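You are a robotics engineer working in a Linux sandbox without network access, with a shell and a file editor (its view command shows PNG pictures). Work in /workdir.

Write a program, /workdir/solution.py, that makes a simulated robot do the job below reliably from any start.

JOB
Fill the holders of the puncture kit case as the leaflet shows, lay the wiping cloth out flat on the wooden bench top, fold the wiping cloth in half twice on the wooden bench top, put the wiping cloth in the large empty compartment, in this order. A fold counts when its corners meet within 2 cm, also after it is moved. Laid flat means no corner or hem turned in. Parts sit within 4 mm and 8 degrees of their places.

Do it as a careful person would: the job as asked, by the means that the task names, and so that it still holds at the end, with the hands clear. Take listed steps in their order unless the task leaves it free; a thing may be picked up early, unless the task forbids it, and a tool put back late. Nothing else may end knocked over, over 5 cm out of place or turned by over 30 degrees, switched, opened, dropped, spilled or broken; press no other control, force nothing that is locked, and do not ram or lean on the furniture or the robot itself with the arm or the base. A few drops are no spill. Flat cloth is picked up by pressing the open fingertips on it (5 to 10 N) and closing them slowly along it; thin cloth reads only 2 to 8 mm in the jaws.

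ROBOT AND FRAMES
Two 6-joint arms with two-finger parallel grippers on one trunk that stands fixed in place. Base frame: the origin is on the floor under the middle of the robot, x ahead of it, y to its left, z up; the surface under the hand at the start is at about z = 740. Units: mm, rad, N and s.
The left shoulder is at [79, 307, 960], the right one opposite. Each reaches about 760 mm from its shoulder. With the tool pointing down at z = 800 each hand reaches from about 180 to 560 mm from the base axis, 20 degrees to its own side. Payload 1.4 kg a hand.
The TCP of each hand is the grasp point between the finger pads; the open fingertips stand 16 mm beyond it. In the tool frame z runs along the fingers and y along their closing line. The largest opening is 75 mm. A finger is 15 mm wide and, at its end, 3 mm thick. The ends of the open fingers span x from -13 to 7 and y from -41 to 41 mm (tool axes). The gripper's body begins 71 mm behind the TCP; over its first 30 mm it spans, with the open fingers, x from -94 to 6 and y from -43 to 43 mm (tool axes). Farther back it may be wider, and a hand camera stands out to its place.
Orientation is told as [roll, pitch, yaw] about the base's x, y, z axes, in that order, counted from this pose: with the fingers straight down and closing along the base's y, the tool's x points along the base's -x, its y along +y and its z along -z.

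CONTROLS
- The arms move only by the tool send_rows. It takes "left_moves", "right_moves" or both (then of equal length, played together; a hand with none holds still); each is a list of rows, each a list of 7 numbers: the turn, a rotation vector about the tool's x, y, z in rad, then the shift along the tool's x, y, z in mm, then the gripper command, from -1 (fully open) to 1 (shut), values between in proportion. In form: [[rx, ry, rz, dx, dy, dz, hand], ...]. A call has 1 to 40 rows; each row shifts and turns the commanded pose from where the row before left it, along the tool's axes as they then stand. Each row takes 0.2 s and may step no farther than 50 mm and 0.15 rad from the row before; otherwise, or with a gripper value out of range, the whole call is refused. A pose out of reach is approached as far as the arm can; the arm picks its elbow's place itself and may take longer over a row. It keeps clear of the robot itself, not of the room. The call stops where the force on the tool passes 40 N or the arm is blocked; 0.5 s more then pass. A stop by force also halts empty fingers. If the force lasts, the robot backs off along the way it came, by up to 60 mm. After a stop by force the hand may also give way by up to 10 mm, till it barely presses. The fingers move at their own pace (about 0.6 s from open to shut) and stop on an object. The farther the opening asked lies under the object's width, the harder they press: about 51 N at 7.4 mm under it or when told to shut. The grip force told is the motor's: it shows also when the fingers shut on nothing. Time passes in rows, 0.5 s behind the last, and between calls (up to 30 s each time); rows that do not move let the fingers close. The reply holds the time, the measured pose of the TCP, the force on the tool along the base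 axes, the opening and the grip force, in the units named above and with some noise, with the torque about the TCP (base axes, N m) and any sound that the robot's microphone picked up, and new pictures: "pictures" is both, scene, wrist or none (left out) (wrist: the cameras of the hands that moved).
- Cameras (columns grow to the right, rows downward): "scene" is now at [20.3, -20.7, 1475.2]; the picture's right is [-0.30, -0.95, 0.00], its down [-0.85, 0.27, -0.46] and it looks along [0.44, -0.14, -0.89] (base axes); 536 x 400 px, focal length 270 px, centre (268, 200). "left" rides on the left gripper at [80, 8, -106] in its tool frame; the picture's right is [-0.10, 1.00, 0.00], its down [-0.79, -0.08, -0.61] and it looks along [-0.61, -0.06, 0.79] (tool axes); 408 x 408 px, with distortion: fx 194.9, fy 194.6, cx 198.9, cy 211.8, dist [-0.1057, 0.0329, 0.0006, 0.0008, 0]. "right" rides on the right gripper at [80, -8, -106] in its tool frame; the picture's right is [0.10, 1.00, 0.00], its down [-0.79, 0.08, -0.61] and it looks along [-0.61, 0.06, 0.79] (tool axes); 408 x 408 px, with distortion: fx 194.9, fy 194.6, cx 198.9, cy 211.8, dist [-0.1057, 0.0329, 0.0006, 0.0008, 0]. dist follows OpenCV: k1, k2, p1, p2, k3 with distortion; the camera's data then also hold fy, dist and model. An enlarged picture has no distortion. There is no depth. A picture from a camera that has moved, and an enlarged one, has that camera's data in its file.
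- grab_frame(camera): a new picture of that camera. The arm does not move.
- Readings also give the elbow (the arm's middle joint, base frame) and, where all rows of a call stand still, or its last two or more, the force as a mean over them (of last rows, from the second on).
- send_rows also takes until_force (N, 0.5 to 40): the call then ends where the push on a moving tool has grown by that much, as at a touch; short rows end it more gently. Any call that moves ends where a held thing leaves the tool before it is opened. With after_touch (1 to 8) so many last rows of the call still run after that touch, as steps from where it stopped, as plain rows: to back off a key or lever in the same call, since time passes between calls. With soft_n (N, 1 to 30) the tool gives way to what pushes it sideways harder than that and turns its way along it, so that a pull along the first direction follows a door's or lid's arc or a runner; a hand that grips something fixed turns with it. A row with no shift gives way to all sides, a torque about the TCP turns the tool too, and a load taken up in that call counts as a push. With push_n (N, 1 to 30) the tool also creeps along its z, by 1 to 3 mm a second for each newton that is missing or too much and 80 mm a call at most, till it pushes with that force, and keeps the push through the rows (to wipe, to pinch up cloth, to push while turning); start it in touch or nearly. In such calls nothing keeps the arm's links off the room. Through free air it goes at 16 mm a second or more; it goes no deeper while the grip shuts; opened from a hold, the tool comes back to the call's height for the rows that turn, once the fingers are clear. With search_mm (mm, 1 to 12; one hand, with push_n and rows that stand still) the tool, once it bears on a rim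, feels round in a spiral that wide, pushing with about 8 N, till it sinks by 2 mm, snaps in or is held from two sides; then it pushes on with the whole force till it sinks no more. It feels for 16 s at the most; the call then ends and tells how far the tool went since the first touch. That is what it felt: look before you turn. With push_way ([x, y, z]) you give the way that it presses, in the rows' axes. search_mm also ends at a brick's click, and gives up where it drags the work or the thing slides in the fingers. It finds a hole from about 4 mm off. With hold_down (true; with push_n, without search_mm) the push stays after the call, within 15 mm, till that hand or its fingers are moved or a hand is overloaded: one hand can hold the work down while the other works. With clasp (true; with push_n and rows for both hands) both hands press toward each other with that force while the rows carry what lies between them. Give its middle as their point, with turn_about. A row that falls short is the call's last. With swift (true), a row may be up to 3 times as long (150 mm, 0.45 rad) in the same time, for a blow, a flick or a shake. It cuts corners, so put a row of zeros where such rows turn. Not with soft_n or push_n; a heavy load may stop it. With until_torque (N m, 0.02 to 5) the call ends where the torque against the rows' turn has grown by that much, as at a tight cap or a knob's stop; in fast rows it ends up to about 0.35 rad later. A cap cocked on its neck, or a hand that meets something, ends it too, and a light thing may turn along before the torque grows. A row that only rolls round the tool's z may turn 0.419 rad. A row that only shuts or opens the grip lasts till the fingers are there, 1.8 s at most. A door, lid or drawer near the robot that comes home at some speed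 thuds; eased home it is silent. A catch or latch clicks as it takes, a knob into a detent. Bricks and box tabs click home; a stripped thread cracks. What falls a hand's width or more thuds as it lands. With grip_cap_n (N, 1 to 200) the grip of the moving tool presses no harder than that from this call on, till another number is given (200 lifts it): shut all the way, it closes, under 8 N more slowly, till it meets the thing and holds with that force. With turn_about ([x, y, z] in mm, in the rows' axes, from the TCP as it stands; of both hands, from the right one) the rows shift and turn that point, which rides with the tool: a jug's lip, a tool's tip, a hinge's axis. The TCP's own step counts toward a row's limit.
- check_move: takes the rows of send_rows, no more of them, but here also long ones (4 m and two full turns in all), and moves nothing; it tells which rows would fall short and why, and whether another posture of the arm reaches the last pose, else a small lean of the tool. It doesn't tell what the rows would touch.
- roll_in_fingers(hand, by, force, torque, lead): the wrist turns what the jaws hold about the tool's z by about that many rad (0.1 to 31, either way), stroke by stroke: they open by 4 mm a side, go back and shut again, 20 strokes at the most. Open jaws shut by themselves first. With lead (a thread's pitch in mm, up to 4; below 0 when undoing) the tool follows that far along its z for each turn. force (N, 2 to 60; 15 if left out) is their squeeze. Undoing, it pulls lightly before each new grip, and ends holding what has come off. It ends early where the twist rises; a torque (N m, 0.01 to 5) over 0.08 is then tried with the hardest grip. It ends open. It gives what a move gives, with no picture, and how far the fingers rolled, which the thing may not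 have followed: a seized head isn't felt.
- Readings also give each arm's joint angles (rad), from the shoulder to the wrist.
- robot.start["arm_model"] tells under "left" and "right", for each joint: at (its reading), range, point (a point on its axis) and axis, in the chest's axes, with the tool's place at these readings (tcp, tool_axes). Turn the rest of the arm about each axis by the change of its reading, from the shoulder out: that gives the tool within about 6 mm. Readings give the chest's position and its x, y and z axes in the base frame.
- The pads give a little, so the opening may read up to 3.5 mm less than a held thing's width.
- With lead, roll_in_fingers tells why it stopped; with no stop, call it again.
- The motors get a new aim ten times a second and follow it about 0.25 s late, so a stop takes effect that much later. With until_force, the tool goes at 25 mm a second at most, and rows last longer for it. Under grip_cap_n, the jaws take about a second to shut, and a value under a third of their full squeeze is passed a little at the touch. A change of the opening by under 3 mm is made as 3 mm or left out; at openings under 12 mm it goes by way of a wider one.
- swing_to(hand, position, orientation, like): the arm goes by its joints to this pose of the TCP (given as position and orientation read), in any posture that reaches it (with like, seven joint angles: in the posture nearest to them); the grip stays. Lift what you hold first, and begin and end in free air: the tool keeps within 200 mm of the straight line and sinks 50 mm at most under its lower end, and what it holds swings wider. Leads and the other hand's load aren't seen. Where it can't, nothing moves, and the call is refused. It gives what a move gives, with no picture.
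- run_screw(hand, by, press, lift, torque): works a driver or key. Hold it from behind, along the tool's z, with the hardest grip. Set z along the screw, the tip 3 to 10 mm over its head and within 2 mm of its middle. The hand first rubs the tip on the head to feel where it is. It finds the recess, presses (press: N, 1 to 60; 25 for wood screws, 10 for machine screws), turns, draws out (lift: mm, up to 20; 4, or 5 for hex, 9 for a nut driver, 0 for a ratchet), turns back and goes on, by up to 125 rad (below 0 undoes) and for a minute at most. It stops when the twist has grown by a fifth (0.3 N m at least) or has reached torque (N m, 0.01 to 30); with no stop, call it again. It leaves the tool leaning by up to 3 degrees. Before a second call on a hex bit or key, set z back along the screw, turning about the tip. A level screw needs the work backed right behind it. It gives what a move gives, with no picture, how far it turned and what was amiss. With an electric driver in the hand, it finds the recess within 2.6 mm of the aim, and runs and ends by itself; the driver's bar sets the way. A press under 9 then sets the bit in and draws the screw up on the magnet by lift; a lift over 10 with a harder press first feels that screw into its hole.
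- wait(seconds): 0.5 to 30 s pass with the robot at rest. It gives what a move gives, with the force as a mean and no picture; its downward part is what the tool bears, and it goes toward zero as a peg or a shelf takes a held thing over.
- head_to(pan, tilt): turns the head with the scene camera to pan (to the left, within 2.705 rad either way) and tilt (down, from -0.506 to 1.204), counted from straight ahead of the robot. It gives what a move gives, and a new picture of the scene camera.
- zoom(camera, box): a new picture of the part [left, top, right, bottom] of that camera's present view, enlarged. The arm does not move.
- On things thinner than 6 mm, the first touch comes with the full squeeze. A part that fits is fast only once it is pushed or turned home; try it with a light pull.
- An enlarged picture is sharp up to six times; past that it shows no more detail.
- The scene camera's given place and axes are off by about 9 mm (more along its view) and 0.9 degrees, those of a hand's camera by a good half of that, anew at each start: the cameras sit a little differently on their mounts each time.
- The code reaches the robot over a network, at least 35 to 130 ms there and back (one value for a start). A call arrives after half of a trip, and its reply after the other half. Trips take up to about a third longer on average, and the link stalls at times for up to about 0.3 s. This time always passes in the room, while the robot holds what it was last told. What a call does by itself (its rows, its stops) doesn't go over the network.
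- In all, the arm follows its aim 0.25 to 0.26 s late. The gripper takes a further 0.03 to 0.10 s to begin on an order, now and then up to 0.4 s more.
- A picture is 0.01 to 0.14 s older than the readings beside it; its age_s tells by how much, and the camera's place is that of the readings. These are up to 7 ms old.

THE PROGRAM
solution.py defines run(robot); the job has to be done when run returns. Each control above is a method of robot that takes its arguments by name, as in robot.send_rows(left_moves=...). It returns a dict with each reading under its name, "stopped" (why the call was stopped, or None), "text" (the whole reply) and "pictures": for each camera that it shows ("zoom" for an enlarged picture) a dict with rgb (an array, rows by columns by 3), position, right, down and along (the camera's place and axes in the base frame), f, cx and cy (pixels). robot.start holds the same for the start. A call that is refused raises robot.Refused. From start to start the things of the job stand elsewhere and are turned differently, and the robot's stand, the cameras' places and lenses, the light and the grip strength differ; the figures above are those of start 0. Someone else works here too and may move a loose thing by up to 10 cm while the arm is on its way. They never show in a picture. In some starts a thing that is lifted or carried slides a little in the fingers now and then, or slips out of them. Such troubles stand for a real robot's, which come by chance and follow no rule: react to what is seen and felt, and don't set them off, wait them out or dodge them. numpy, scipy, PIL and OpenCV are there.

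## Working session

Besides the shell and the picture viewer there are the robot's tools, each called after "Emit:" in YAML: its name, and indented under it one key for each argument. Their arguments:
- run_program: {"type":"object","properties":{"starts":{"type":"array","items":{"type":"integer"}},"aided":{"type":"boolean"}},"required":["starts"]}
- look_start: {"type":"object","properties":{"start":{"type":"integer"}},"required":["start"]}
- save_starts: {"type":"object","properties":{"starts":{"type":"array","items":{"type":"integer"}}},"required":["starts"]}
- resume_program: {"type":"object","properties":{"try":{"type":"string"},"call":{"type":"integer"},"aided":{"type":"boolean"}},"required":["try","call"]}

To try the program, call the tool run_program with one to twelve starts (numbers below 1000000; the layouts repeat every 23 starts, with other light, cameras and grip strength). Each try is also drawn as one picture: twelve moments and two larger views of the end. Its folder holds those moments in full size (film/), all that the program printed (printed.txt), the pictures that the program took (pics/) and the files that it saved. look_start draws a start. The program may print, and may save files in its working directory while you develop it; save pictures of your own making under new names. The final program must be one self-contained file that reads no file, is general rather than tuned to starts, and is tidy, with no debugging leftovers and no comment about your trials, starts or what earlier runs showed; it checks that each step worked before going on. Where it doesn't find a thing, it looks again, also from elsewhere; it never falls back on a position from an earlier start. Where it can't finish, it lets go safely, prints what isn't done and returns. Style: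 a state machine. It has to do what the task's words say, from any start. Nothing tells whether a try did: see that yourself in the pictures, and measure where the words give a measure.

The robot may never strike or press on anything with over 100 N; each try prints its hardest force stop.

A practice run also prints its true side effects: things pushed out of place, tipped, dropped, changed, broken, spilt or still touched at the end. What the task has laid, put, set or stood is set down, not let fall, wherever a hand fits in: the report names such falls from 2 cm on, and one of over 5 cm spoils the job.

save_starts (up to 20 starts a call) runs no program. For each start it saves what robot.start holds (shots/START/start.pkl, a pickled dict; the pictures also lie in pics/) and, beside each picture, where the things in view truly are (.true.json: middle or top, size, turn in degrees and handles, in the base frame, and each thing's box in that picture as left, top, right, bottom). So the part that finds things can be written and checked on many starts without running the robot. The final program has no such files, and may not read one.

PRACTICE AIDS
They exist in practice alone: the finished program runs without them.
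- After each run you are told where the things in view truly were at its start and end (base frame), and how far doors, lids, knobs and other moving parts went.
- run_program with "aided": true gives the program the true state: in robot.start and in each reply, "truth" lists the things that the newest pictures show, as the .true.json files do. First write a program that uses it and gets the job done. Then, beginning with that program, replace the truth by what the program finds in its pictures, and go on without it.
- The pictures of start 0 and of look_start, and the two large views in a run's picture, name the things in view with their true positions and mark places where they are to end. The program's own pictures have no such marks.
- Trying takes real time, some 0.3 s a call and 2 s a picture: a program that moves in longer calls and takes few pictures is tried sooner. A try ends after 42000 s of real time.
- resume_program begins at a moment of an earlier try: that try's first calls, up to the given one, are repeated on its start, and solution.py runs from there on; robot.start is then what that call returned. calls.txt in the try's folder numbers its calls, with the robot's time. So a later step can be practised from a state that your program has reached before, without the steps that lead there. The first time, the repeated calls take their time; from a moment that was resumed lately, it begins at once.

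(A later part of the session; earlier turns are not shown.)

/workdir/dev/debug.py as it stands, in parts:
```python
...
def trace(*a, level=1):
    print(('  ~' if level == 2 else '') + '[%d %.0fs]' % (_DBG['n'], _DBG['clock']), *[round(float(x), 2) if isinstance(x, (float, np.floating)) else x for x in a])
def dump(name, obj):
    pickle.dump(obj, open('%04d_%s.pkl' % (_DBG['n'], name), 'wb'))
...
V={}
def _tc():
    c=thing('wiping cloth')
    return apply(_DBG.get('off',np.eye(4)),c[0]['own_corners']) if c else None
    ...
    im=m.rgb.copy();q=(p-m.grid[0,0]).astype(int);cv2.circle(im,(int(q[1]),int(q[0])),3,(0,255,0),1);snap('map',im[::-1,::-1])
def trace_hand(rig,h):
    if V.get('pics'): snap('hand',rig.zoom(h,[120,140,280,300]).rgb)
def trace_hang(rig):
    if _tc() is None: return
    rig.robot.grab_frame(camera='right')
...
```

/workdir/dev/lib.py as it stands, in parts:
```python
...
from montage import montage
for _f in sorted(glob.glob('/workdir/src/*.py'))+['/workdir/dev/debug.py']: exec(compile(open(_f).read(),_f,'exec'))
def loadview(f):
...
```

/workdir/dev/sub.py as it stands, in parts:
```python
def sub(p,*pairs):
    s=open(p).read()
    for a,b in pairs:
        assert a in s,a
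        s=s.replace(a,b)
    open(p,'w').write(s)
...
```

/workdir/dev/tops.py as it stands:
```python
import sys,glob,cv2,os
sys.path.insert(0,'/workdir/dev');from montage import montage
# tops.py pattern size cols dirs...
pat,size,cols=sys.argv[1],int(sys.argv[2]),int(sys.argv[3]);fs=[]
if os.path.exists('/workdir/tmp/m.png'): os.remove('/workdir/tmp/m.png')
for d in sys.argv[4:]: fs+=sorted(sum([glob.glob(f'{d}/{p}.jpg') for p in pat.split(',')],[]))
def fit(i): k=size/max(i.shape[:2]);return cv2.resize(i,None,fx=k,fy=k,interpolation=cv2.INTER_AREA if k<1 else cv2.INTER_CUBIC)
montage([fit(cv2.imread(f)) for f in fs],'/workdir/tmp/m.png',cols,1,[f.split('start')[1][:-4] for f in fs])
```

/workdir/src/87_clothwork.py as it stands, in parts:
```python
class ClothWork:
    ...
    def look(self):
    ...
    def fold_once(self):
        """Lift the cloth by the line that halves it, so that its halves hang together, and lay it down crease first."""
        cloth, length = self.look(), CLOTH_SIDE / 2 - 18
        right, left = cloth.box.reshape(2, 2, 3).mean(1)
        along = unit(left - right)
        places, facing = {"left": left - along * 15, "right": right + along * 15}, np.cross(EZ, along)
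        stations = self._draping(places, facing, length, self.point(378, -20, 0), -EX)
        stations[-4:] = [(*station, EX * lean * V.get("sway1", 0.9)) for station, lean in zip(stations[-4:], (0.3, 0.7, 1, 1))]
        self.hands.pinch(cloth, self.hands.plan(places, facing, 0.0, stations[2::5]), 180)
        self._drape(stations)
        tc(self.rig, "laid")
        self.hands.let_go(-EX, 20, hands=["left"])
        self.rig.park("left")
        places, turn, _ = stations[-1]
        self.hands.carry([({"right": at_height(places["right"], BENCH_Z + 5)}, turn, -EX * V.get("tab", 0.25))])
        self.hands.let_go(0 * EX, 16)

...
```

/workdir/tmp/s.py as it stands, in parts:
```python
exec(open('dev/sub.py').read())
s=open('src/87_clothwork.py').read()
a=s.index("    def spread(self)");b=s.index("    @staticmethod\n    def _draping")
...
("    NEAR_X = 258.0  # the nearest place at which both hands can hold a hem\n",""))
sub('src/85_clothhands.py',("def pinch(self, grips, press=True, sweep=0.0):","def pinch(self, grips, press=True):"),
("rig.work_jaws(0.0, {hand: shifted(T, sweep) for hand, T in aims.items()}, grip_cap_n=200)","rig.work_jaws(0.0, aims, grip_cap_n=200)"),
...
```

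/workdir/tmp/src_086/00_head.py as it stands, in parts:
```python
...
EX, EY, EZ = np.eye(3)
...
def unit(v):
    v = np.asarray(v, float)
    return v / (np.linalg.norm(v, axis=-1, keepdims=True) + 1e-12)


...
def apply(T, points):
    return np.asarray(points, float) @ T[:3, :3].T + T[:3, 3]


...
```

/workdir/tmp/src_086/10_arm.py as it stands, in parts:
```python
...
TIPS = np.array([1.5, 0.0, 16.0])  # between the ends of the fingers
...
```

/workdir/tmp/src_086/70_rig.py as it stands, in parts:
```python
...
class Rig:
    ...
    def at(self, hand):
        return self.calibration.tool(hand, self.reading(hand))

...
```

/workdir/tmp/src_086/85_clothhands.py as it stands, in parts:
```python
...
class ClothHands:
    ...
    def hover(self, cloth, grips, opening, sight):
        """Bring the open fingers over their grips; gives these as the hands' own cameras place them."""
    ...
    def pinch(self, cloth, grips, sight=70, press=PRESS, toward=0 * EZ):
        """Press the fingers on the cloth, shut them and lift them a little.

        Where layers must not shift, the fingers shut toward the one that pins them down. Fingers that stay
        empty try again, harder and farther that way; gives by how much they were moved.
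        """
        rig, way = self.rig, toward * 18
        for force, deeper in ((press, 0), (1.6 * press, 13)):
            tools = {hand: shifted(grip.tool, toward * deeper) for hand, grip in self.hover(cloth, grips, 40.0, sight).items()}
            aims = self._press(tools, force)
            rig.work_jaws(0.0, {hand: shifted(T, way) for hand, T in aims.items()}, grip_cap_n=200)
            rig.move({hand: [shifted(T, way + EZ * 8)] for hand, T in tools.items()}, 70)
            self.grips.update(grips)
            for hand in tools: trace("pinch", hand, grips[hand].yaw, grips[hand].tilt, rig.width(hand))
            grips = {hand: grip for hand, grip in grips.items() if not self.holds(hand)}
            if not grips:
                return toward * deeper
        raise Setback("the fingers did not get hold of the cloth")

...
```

View /workdir/tmp/m.png

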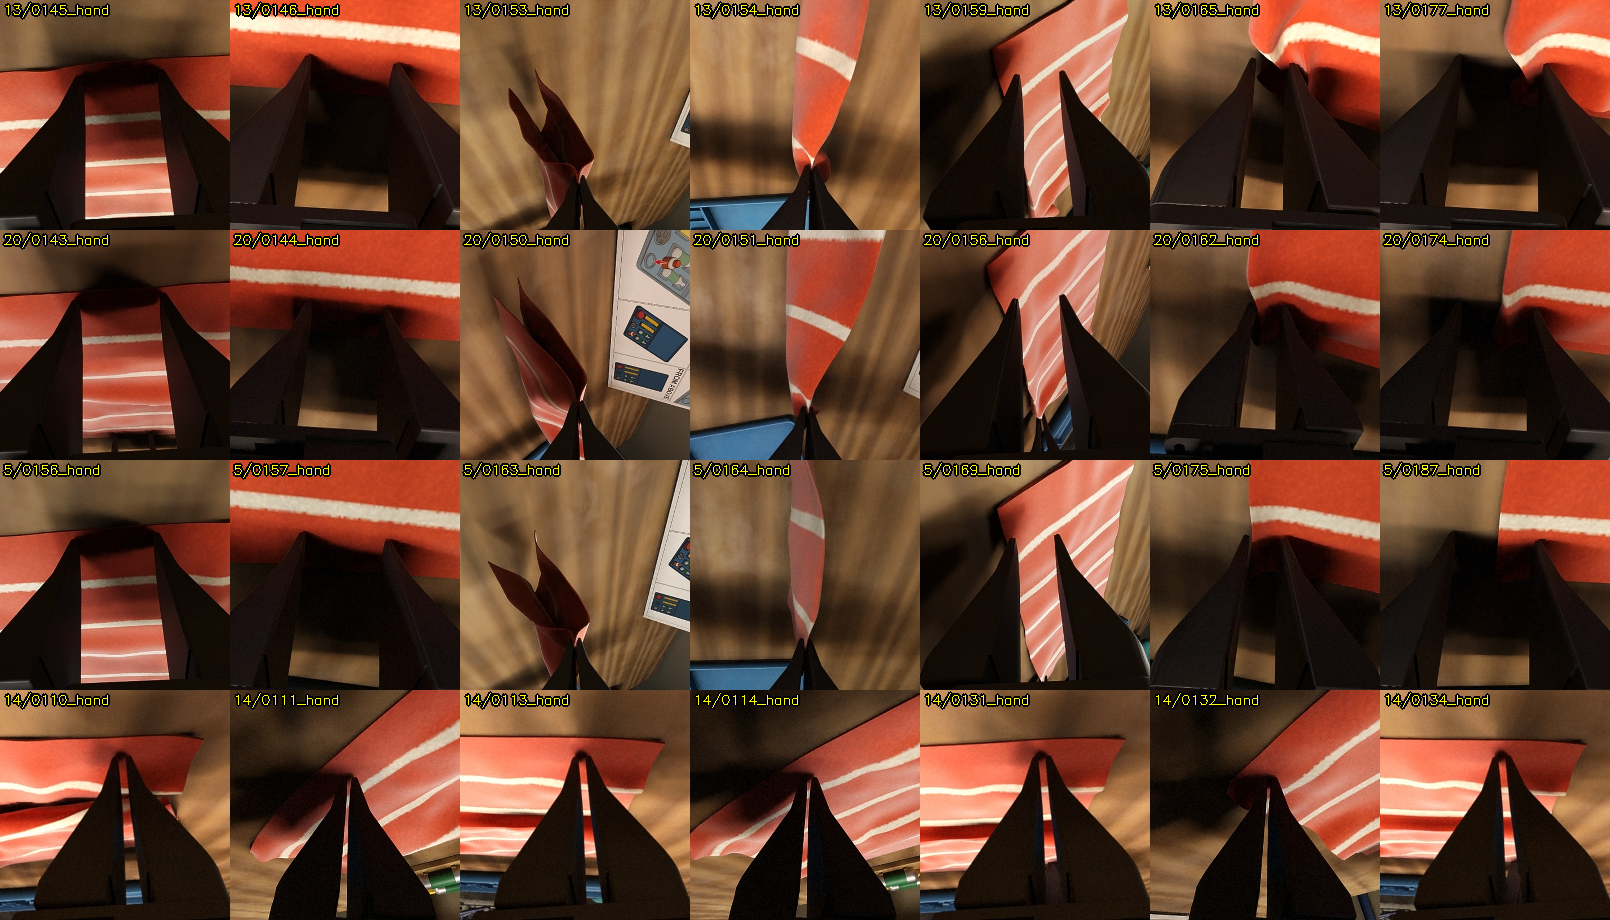

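```bash
cd /workdir && cat > tmp/p.py <<'E'
exec(open('dev/sub.py').read())
W='src/87_clothwork.py';H='src/85_clothhands.py'
sub(W,('"right": right + along * 15}','"right": right + along * 15 + np.cross(along, EZ) * V.get("e", 0)}'))
sub(H,('self.hover(cloth, grips, 40.0, sight)','self.hover(cloth, grips, V.get("open", 40.0), sight)'))
sub('dev/debug.py',('def trace_hand(rig,h):\n','''def trace_hand(rig,h):
    if V.get('mid') and rig.jaws[h]>35:
        v=rig.look(h);k=_tc();t=apply(rig.at(h),TIPS);dump('press',(v.rgb.astype(np.uint8),v.pose,v.focal,v.centre,k,t));trace('CLOTH mid',h[0],(t-k.mean(0))@unit(k[0]+k[1]-k[2]-k[3]))
'''))
E
python3 tmp/p.py; echo 'dev/j.sh "$1,pics=1,mid=1,stop='"'fold_twice'"'" "$(ls runs/086_start{13,20,5,11}/*jfold_once.pkl)"' > tmp/a.sh; bash tmp/a.sh e=4
```

```text
(no output)
```

Emit:
resume_program:
  try: "086_start13"
  call: 131
  aided: true

```text
start 13: the program ran to its end; ended at 238 s after 42 calls; force stops 0; side effects: none; picture: runs/087_start13/film.png
truly, at the start (base frame, mm): puncture kit case middle [459.0, -105.0, 751.0], turned -79.0 degrees; tyre lever middle [478.0, 270.0, 755.0], turned 139.0 degrees; tyre lever middle [447.0, 151.0, 755.0], turned -80.0 degrees; gas cartridge middle [439.0, 194.0, 760.0], turned -80.0 degrees; gas cartridge middle [454.0, 105.0, 760.0], turned -80.0 degrees; patch tin middle [352.0, 98.0, 760.0], turned -52.0 degrees; spoke key middle [321.0, 170.0, 757.0], turned -160.0 degrees; glue bottle middle [317.0, 236.0, 775.0], turned -124.0 degrees; wiping cloth middle [710.0, 244.0, 755.0], its own corners [[736.0, 271.0, 747.0], [775.0, 217.0, 741.0], [625.0, 151.0, 741.0], [617.0, 343.0, 741.0]], 32% lying open; wooden bench top top [640.0, -250.0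, 740.0], turned -90.0 degrees; large empty compartment top [553.0, -87.0, 744.0], turned -79.0 degrees; puncture parts board middle [384.0, 162.0, 746.0], turned -80.0 degrees
truly, at the end (base frame, mm): puncture kit case middle [414.0, -525.0, 751.0], turned -79.0 degrees; tyre lever middle [478.0, 270.0, 755.0], turned 139.0 degrees; tyre lever middle [447.0, 151.0, 755.0], turned -80.0 degrees; gas cartridge middle [439.0, 194.0, 760.0], turned -80.0 degrees; gas cartridge middle [454.0, 105.0, 760.0], turned -80.0 degrees; patch tin middle [352.0, 98.0, 760.0], turned -52.0 degrees; spoke key middle [321.0, 170.0, 757.0], turned -160.0 degrees; glue bottle middle [317.0, 236.0, 775.0], turned -124.0 degrees; wiping cloth middle [443.0, -149.0, 742.0], its own corners [[507.0, -11.0, 743.0], [509.0, -280.0, 743.0], [510.0, -287.0, 741.0], [504.0, -13.0, 741.0]], 51% lying open; wooden bench top top [640.0, -250.0, 740.0], turned -90.0 degrees; large empty compartment top [508.0, -506.0, 744.0], turned -79.0 degrees; puncture parts board middle [384.0, 162.0, 746.0], turned -80.0 degrees
```

```bash
cd /workdir && bash tmp/a.sh e=8
```

```text
(no output)
```

Emit:
resume_program:
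  try: "086_start13"
  call: 131
  aided: true

```text
start 13: the program ran to its end; ended at 244 s after 42 calls; force stops 0; side effects: none; picture: runs/088_start13/film.png
truly, at the start (base frame, mm): puncture kit case middle [459.0, -105.0, 751.0], turned -79.0 degrees; tyre lever middle [478.0, 270.0, 755.0], turned 139.0 degrees; tyre lever middle [447.0, 151.0, 755.0], turned -80.0 degrees; gas cartridge middle [439.0, 194.0, 760.0], turned -80.0 degrees; gas cartridge middle [454.0, 105.0, 760.0], turned -80.0 degrees; patch tin middle [352.0, 98.0, 760.0], turned -52.0 degrees; spoke key middle [321.0, 170.0, 757.0], turned -160.0 degrees; glue bottle middle [317.0, 236.0, 775.0], turned -124.0 degrees; wiping cloth middle [710.0, 244.0, 755.0], its own corners [[736.0, 271.0, 747.0], [775.0, 217.0, 741.0], [625.0, 151.0, 741.0], [617.0, 343.0, 741.0]], 32% lying open; wooden bench top top [640.0, -250.0, 740.0], turned -90.0 degrees; large empty compartment top [553.0, -87.0, 744.0], turned -79.0 degrees; puncture parts board middle [384.0, 162.0, 746.0], turned -80.0 degrees
truly, at the end (base frame, mm): puncture kit case middle [414.0, -525.0, 751.0], turned -79.0 degrees; tyre lever middle [478.0, 270.0, 755.0], turned 139.0 degrees; tyre lever middle [447.0, 151.0, 755.0], turned -80.0 degrees; gas cartridge middle [439.0, 194.0, 760.0], turned -80.0 degrees; gas cartridge middle [454.0, 105.0, 760.0], turned -80.0 degrees; patch tin middle [352.0, 98.0, 760.0], turned -52.0 degrees; spoke key middle [321.0, 170.0, 757.0], turned -160.0 degrees; glue bottle middle [317.0, 236.0, 775.0], turned -124.0 degrees; wiping cloth middle [443.0, -149.0, 742.0], its own corners [[507.0, -10.0, 744.0], [509.0, -280.0, 743.0], [510.0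, -288.0, 741.0], [502.0, -12.0, 741.0]], 51% lying open; wooden bench top top [640.0, -250.0, 740.0], turned -90.0 degrees; large empty compartment top [508.0, -506.0, 744.0], turned -79.0 degrees; puncture parts board middle [384.0, 162.0, 746.0], turned -80.0 degrees
```

```bash
cd /workdir && bash tmp/a.sh e=0,open=66
```

```text
(no output)
```

Emit:
resume_program:
  try: "086_start13"
  call: 131
  aided: true

```text
start 13: the program ran to its end; ended at 240 s after 42 calls; force stops 0; side effects: none; picture: runs/089_start13/film.png
truly, at the start (base frame, mm): puncture kit case middle [459.0, -105.0, 751.0], turned -79.0 degrees; tyre lever middle [478.0, 270.0, 755.0], turned 139.0 degrees; tyre lever middle [447.0, 151.0, 755.0], turned -80.0 degrees; gas cartridge middle [439.0, 194.0, 760.0], turned -80.0 degrees; gas cartridge middle [454.0, 105.0, 760.0], turned -80.0 degrees; patch tin middle [352.0, 98.0, 760.0], turned -52.0 degrees; spoke key middle [321.0, 170.0, 757.0], turned -160.0 degrees; glue bottle middle [317.0, 236.0, 775.0], turned -124.0 degrees; wiping cloth middle [710.0, 244.0, 755.0], its own corners [[736.0, 271.0, 747.0], [775.0, 217.0, 741.0], [625.0, 151.0, 741.0], [617.0, 343.0, 741.0]], 32% lying open; wooden bench top top [640.0, -250.0, 740.0], turned -90.0 degrees; large empty compartment top [553.0, -87.0, 744.0], turned -79.0 degrees; puncture parts board middle [384.0, 162.0, 746.0], turned -80.0 degrees
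truly, at the end (base frame, mm): puncture kit case middle [414.0, -525.0, 751.0], turned -79.0 degrees; tyre lever middle [478.0, 270.0, 755.0], turned 139.0 degrees; tyre lever middle [447.0, 151.0, 755.0], turned -80.0 degrees; gas cartridge middle [439.0, 194.0, 760.0], turned -80.0 degrees; gas cartridge middle [454.0, 105.0, 760.0], turned -80.0 degrees; patch tin middle [352.0, 98.0, 760.0], turned -52.0 degrees; spoke key middle [321.0, 170.0, 757.0], turned -160.0 degrees; glue bottle middle [317.0, 236.0, 775.0], turned -124.0 degrees; wiping cloth middle [429.0, -156.0, 743.0], its own corners [[494.0, -15.0, 743.0], [493.0, -282.0, 741.0], [484.0, -299.0, 741.0], [492.0, -24.0, 741.0]], 50% lying open; wooden bench top top [640.0, -250.0, 740.0], turned -90.0 degrees; large empty compartment top [508.0, -506.0, 744.0], turned -79.0 degrees; puncture parts board middle [384.0, 162.0, 746.0], turned -80.0 degrees
```

```bash
cd /workdir; for d in runs/08[789]*; do grep -h ' V \|shift_in\|pinch\|pairs\|NOTE\|mid \|CRASH' $d/printed.txt | cut -c1-90; done; python3 dev/tops.py '*hand,*top' 200 8 runs/08[789]*
```

```text
[0 0s] V {'e': 4, 'pics': 1, 'mid': 1, 'stop': 'fold_twice'}
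[140 200s] shift_in [-1.51  1.85 -0.12 -2.48] 0.5
[141 200s] shift_in [-1.11  0.37  0.47 -2.  ] 0.43
[147 206s] CLOTH mid l -2.71
[149 206s] CLOTH mid r -4.63
[152 210s] pinch left -1.34 0.16 1.9
[152 210s] pinch right -1.34 0.0 2.3
[157 216s] CLOTH hang pairs -3 -10 -1|-9 -5 0
[159 220s] CLOTH laid pairs 0 -8 -2|-3 -3 -3
[173 238s] CLOTH pairs 1 -7 -2|-3 -2 -2
[0 0s] V {'e': 8, 'pics': 1, 'mid': 1, 'stop': 'fold_twice'}
[140 200s] shift_in [-1.23  1.84 -0.05 -2.34] 0.62
[141 200s] shift_in [-1.62  0.19  0.51 -2.23] 0.5
[147 206s] CLOTH mid l -2.24
[149 206s] CLOTH mid r -0.85
[152 215s] pinch left -1.34 0.16 2.7
[152 215s] pinch right -1.34 0.0 2.7
[157 221s] CLOTH hang pairs -3 -10 -1|-11 -5 0
[159 225s] CLOTH laid pairs 0 -7 -2|-4 -3 -3
[173 244s] CLOTH pairs 1 -8 -2|-5 -2 -3
[0 0s] V {'e': 0, 'open': 66, 'pics': 1, 'mid': 1, 'stop': 'fold_twice'}
[140 200s] shift_in [-1.13  1.47 -0.04 -1.99] 0.53
[141 200s] shift_in [-1.46 -0.08  0.46 -2.34] 0.5
[146 204s] CLOTH mid l -2.87
[148 204s] CLOTH mid r -9.69
[150 210s] NOTE send_rows stopped in row 12 (right hand): the held thing left the tool; th
[152 213s] pinch left -1.34 0.16 2.7
[152 213s] pinch right -1.34 0.0 3.0
[157 218s] CLOTH hang pairs -10 -27 19|-10 -5 2
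[159 222s] CLOTH laid pairs -9 -16 0|-2 -8 -3
[173 240s] CLOTH pairs -9 -17 0|-2 -9 -2
```

View /workdir/tmp/m.png

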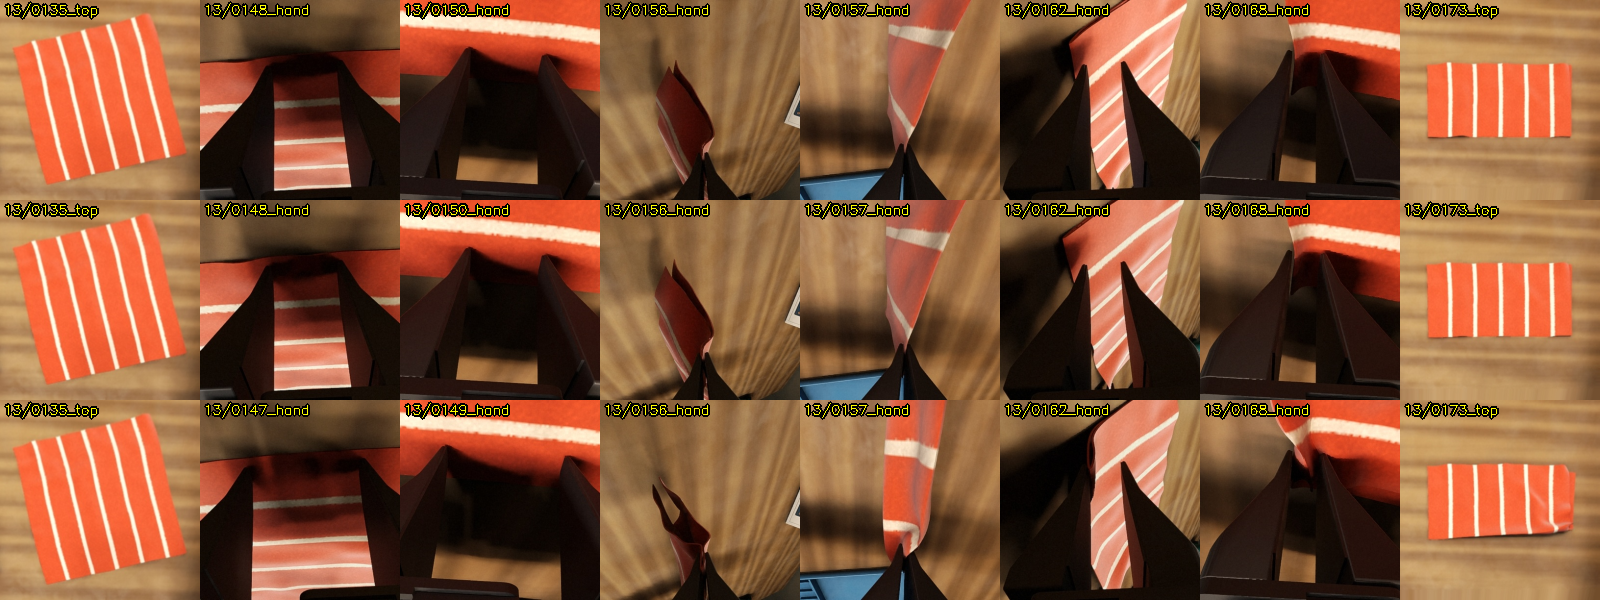

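```bash
cd /workdir && wc -l src/*.py && cat src/85_clothhands.py
```

```text
   104 src/00_head.py
   140 src/10_arm.py
   214 src/20_view.py
   138 src/30_case.py
    42 src/35_board.py
   236 src/40_parts.py
   175 src/50_cloth.py
    69 src/55_layout.py
   132 src/60_calib.py
   250 src/70_rig.py
   113 src/80_job.py
   114 src/82_planner.py
   363 src/83_filler.py
   219 src/85_clothhands.py
   236 src/87_clothwork.py
   108 src/90_machine.py
  2653 total


Grip = namedtuple("Grip", "cost tool yaw tilt")


class ClothHands:
    """Pinches the cloth with one hand or both, carries it and lays it down."""
    PRESS = 8.5

    def __init__(self, rig):
        self.rig, self.grips, self.room = rig, {}, 12

    def holds(self, hand):
        return hand in self.grips and 1.0 < self.rig.width(hand) < 16

    # Postures

    def _reaches(self, hand, T):
        return reach_margin(hand, T) > -0.1 and self.rig.margin(hand, T, 15) > 0.08

    def _choices(self, options):
        """Choices of a grip for each hand with which the arms stay apart, the best first."""
        for grips in sorted(product(*options.values()), key=lambda grips: sum(grip.cost for grip in grips)):
            choice = dict(zip(options, grips))
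            tools = [choice[hand].tool for hand in HANDS if hand in choice]
            readings = map(self.rig.calibration.reading_for, HANDS, tools)
            if len(tools) == 1 or arms_gap(*tools) > self.room and arms_gap(*readings) > self.room + 2:
                yield choice

    def _upright(self, hand, place, yaw):
        """Postures with both fingertips on the bench, the least tilted first."""
        for tilt in sorted(np.arange(-0.48, 0.81, 0.08), key=abs):
            T = tips_pose(place, yaw, tilt)
            if self._reaches(hand, T) and self._reaches(hand, shifted(T, EZ * 30)):
                yield Grip(3 * tilt ** 2 + 0.1 * abs(wrap(yaw - bearing(hand, place))), T, yaw, tilt)

    def _pinching(self, hand, place, across, freedom, skew):
        for off, flip in product(np.unique(np.linspace(-freedom, freedom, 7)), (-1, 1)):
            yaw = wrap(heading(across) + off + flip * np.pi / 2)
            for grip in self._upright(hand, place, yaw + skew):
                yield grip._replace(cost=grip.cost + abs(off), yaw=yaw)

    def _holding(self, hand, grip, place, turn, lean):
        """Postures with the fingertips at a place; they cost the more, the farther they are from the lean asked for."""
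        yaw = grip.yaw + turn
        best_tilt, best_sway = grip.tilt + lean @ level(yaw), lean @ level(yaw + np.pi / 2)
        tilts = best_tilt + np.arange(-0.3, 0.9, 0.1)
        for tilt in tilts[(tilts > -0.52) & (tilts < min(0.8 + (place[2] - BENCH_Z) / 200, 1.2))]:
            for sway in sorted(np.arange(-1.0, 1.05, 0.1), key=lambda sway: abs(sway - best_sway)):
                T = tips_pose(place, yaw, tilt, sway)
                if self._reaches(hand, T) and over_bench(T) > 6:
                    yield Grip(2 * (tilt - best_tilt) ** 2 + (sway - best_sway) ** 2, T, yaw, tilt)
                    break

    def _station(self, grips, places, turn=0.0, lean=0 * EZ):
        return next(self._choices({hand: list(self._holding(hand, grips[hand], place, turn, lean))
                                   for hand, place in places.items()}), None)

    def plan(self, places, across, freedom=0.0, stations=(), skews=(0.0, 0.0)):
        """The best grips at places that close about along a direction and can be taken through stations, or None.

        Where the cloth lies askew, so does the grip, and it is turned straight on the way to the first station.
        """
        options = {hand: list(self._pinching(hand, places[hand], across, freedom, skew)) for hand, skew in zip(places, skews)}
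        for self.room in (40, 12):
            tried = Counter()
            for grips in self._choices(options):
                facing = tuple(level(grip.yaw) @ np.cross(EZ, across) > 0 for grip in grips.values())
                tried[facing] += 1
                if tried[facing] in (1, 4, 12) and all(self._station(grips, *station) for station in stations):
                    return grips
        return None

    def _track(self, paths, off):
        """Postures for as much of their paths as the fingertips can follow on the bench; two hands lean apart."""
        track = []
        for places in zip(*paths.values()):
            options = {}
            for hand, place in zip(paths, places):
                grip = Grip(0, None, bearing(hand, paths[hand][0]) + off * SIDE[hand], 0)
                options[hand] = (islice(self._upright(hand, place, grip.yaw), 1) if len(paths) == 1
                                 else self._holding(hand, grip, place, 0, -EY * SIDE[hand] * 0.45))
            track.append(next(self._choices(options), None))
            if track[-1] is None:
                return track[:-1]
        return track

    # Moves

    def hover(self, cloth, grips, opening, sight):
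        """Bring the open fingers over their grips; gives these as the hands' own cameras place them."""
        rig = self.rig
        if grips is None:
            raise Setback("the cloth is out of reach")
        rig.jaws.update(dict.fromkeys(grips, opening))
        rise = max(28, *(BENCH_Z + 140 - apply(grip.tool, CAMERA)[2] for grip in grips.values()))
        self._approach({hand: shifted(grip.tool, EZ * rise) for hand, grip in grips.items()})
        sighted = {}
        for hand, grip in grips.items():
            shift = cloth.shift_in(rig.look(hand), at_height(apply(grip.tool, TIPS), cloth.grid[0, 0, 2]), sight)
            if shift is None:
                raise Setback("the cloth is not where it was seen")
            sighted[hand] = grip._replace(tool=shifted(grip.tool, shift))
        return sighted

    def _press(self, tools, force):
        """Set the fingertips down at poses, with a force or none; gives the poses that the hands then aim at."""
        rig = self.rig
        rig.go({hand: [shifted(T, EZ * 9)] for hand, T in tools.items()}, 70)
        for hand, T in tools.items():
            rig.ease(hand, shifted(T, EZ * 7 * (force > 0)), 1.5 if force else 0.8)
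        aims = {hand: pressing(hand, T, force) if force else rig.aimed(hand) for hand, T in tools.items()}
        rig.go({hand: [T] for hand, T in aims.items()}, 50, rest=1, loaded=True)
        for hand in tools: trace_hand(rig, hand)
        return aims

    def stroke(self, cloth, *paths, sight=150):
        """Draw the cloth along one path or two under the fingertips, which leaves no crease in it; False if out of reach."""
        self.room = 20
        track = max((self._track(dict(zip(hands, paths)), off)
                     for hands in combinations(HANDS, len(paths)) for off in np.arange(-0.75, 0.8, 0.25)),
                    key=lambda track: len(track) - max((grip.cost for step in track for grip in step.values()), default=0) / 3)
        if len(track) < 2:
            return False
        hands = self._press({hand: grip.tool for hand, grip in self.hover(cloth, track[0], 20 if len(paths) == 1 else 3, sight).items()}, 4.5)
        trace("stroke", "both" if len(hands) > 1 else list(hands)[0], len(track), len(paths[0]))
        self.rig.move({hand: [pressing(hand, step[hand].tool, 4.5) for step in track[1:]] for hand in hands}, 70, rest=1, loaded=True)
        for hand in hands: trace_hand(self.rig, hand)
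        self.rig.move({hand: [shifted(self.rig.at(hand), EZ * rise) for rise in (3, 25)] for hand in hands}, 70)
        return True

    def pinch(self, cloth, grips, sight=70, press=PRESS, toward=0 * EZ):
        """Press the fingers on the cloth, shut them and lift them a little.

        Where layers must not shift, the fingers shut toward the one that pins them down. Fingers that stay
        empty try again, harder and farther that way; gives by how much they were moved.
        """
        rig, way = self.rig, toward * 18
        for force, deeper in ((press, 0), (1.6 * press, 13)):
            tools = {hand: shifted(grip.tool, toward * deeper) for hand, grip in self.hover(cloth, grips, V.get("open", 40.0), sight).items()}
            aims = self._press(tools, force)
            rig.work_jaws(0.0, {hand: shifted(T, way) for hand, T in aims.items()}, grip_cap_n=200)
            rig.move({hand: [shifted(T, way + EZ * 8)] for hand, T in tools.items()}, 70)
            self.grips.update(grips)
            for hand in tools: trace("pinch", hand, grips[hand].yaw, grips[hand].tilt, rig.width(hand))
            grips = {hand: grip for hand, grip in grips.items() if not self.holds(hand)}
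            if not grips:
                return toward * deeper
        raise Setback("the fingers did not get hold of the cloth")

    def take_edge(self, cloth, hand, place, inward, stations):
        """Take a folded edge with all its layers: one finger pins them at a place, and the other, a little lower,
        closes in from outside."""
        grips = self.plan({hand: place - inward * 18}, inward, 0.0, stations)
        for grip in list((grips or {}).values()):
            sway = V.get("dip", 0.05) * inward @ level(grip.yaw + np.pi / 2)
            grips[hand] = grip._replace(tool=tips_pose(place - inward * 18, grip.yaw, grip.tilt, sway))
        return self.pinch(cloth, grips, 150, 4.0, inward)

    def _approach(self, targets):
        """Bring hands to poses; two come in from the sides."""
        middle = np.mean([T[:3, 3] for T in targets.values()], 0)
        for hand, T in targets.items():
            out = (T[:3, 3] - middle) * [1, 1, 0]
            self.rig.travel(hand, self._aside(hand, T, unit(out) * max(130 - np.linalg.norm(out), 0)), BENCH_Z + 90)
        self.rig.move({hand: [T] for hand, T in targets.items()}, rest=1)

    def _aside(self, hand, T, way):
        return self.rig.raised(hand, shifted(T, way), T[2, 3] + 25)

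    def carry(self, stations, speed=100.0):
        """Take the held places through stations: a point for each hand, how far the hands have turned, and which
        way and how far the fingers lean."""
        choices = [self._station(self.grips, *station) for station in stations]
        if None in choices:
            raise Setback("the cloth cannot be taken there")
        while choices:
            paths = {hand: [choice[hand].tool for choice in choices] for hand in self.grips}
            stopped = self.rig.move(paths, speed, loaded=len(paths) > 1)
            if not all(self.holds(hand) for hand in paths):
                raise Setback("the cloth slipped from the fingers")
            misses = sum(np.linalg.norm(np.array(path) - self.rig.at(hand), axis=(1, 2)) for hand, path in paths.items())
            choices = choices[misses.argmin() + 1:] if stopped else []

    def set_down(self, toward):
        """Lower whatever is still held, drawing it out toward a place, and let go."""
        empty = [hand for hand in self.grips if not self.holds(hand)]
        for hand in empty:
            del self.grips[hand]
            self.rig.set_jaws(hand, 44.0)
            self.rig.park(hand)
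        tips = {hand: apply(self.rig.at(hand), TIPS) for hand in self.grips}
        if tips:
            way = toward - np.mean(list(tips.values()), 0)
            for share in np.array([1, 0.5, 0]) * min(-way[2] / 120, 1):
                station = {hand: at_height(tip + way * share, BENCH_Z + 10) for hand, tip in tips.items()}, 0.0
                if self._station(self.grips, *station):
                    self.carry([station])
                    break
            self.let_go(0 * way)

    def let_go(self, onward, opening=44.0, smooth=False, hands=HANDS):
        """Open the fingers and rise. To smooth the pinched place out, upright fingers press on it as they open."""
        rig = self.rig
        tools = {hand: rig.at(hand) for hand in hands if self.grips.pop(hand, None)}
        starts, ends, aims = dict(tools), {}, {}
        for hand, T in tools.items():
            if smooth and abs(T[2, 1]) < 0.15:
                T = shifted(T, EZ * (BENCH_Z + 2 + 5.5 * abs(T[2, 0]) - apply(T, TIPS)[2]))
                ends[hand] = shifted(T, onward * opening / 2)
                starts[hand], aims[hand] = (pressing(hand, held, V.get("unpress", 6.0)) for held in (T, ends[hand]))
            else:
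                aims[hand] = ends[hand] = shifted(T, onward * 8 + EZ * abs(T[2, 1]) * opening / 2)
        rig.move({hand: [T] for hand, T in starts.items()}, 50, loaded=True)
        rig.work_jaws(opening, aims)
        for hand in tools: trace_hand(rig, hand)
        middle = np.mean([T[:3, 3] for T in ends.values()], 0)
        rig.move({hand: [T, shifted(T, EZ * 22), self._aside(hand, shifted(T, EZ * 22), unit(T[:3, 3] - middle) * 60)]
                  for hand, T in ends.items()}, 80)
```

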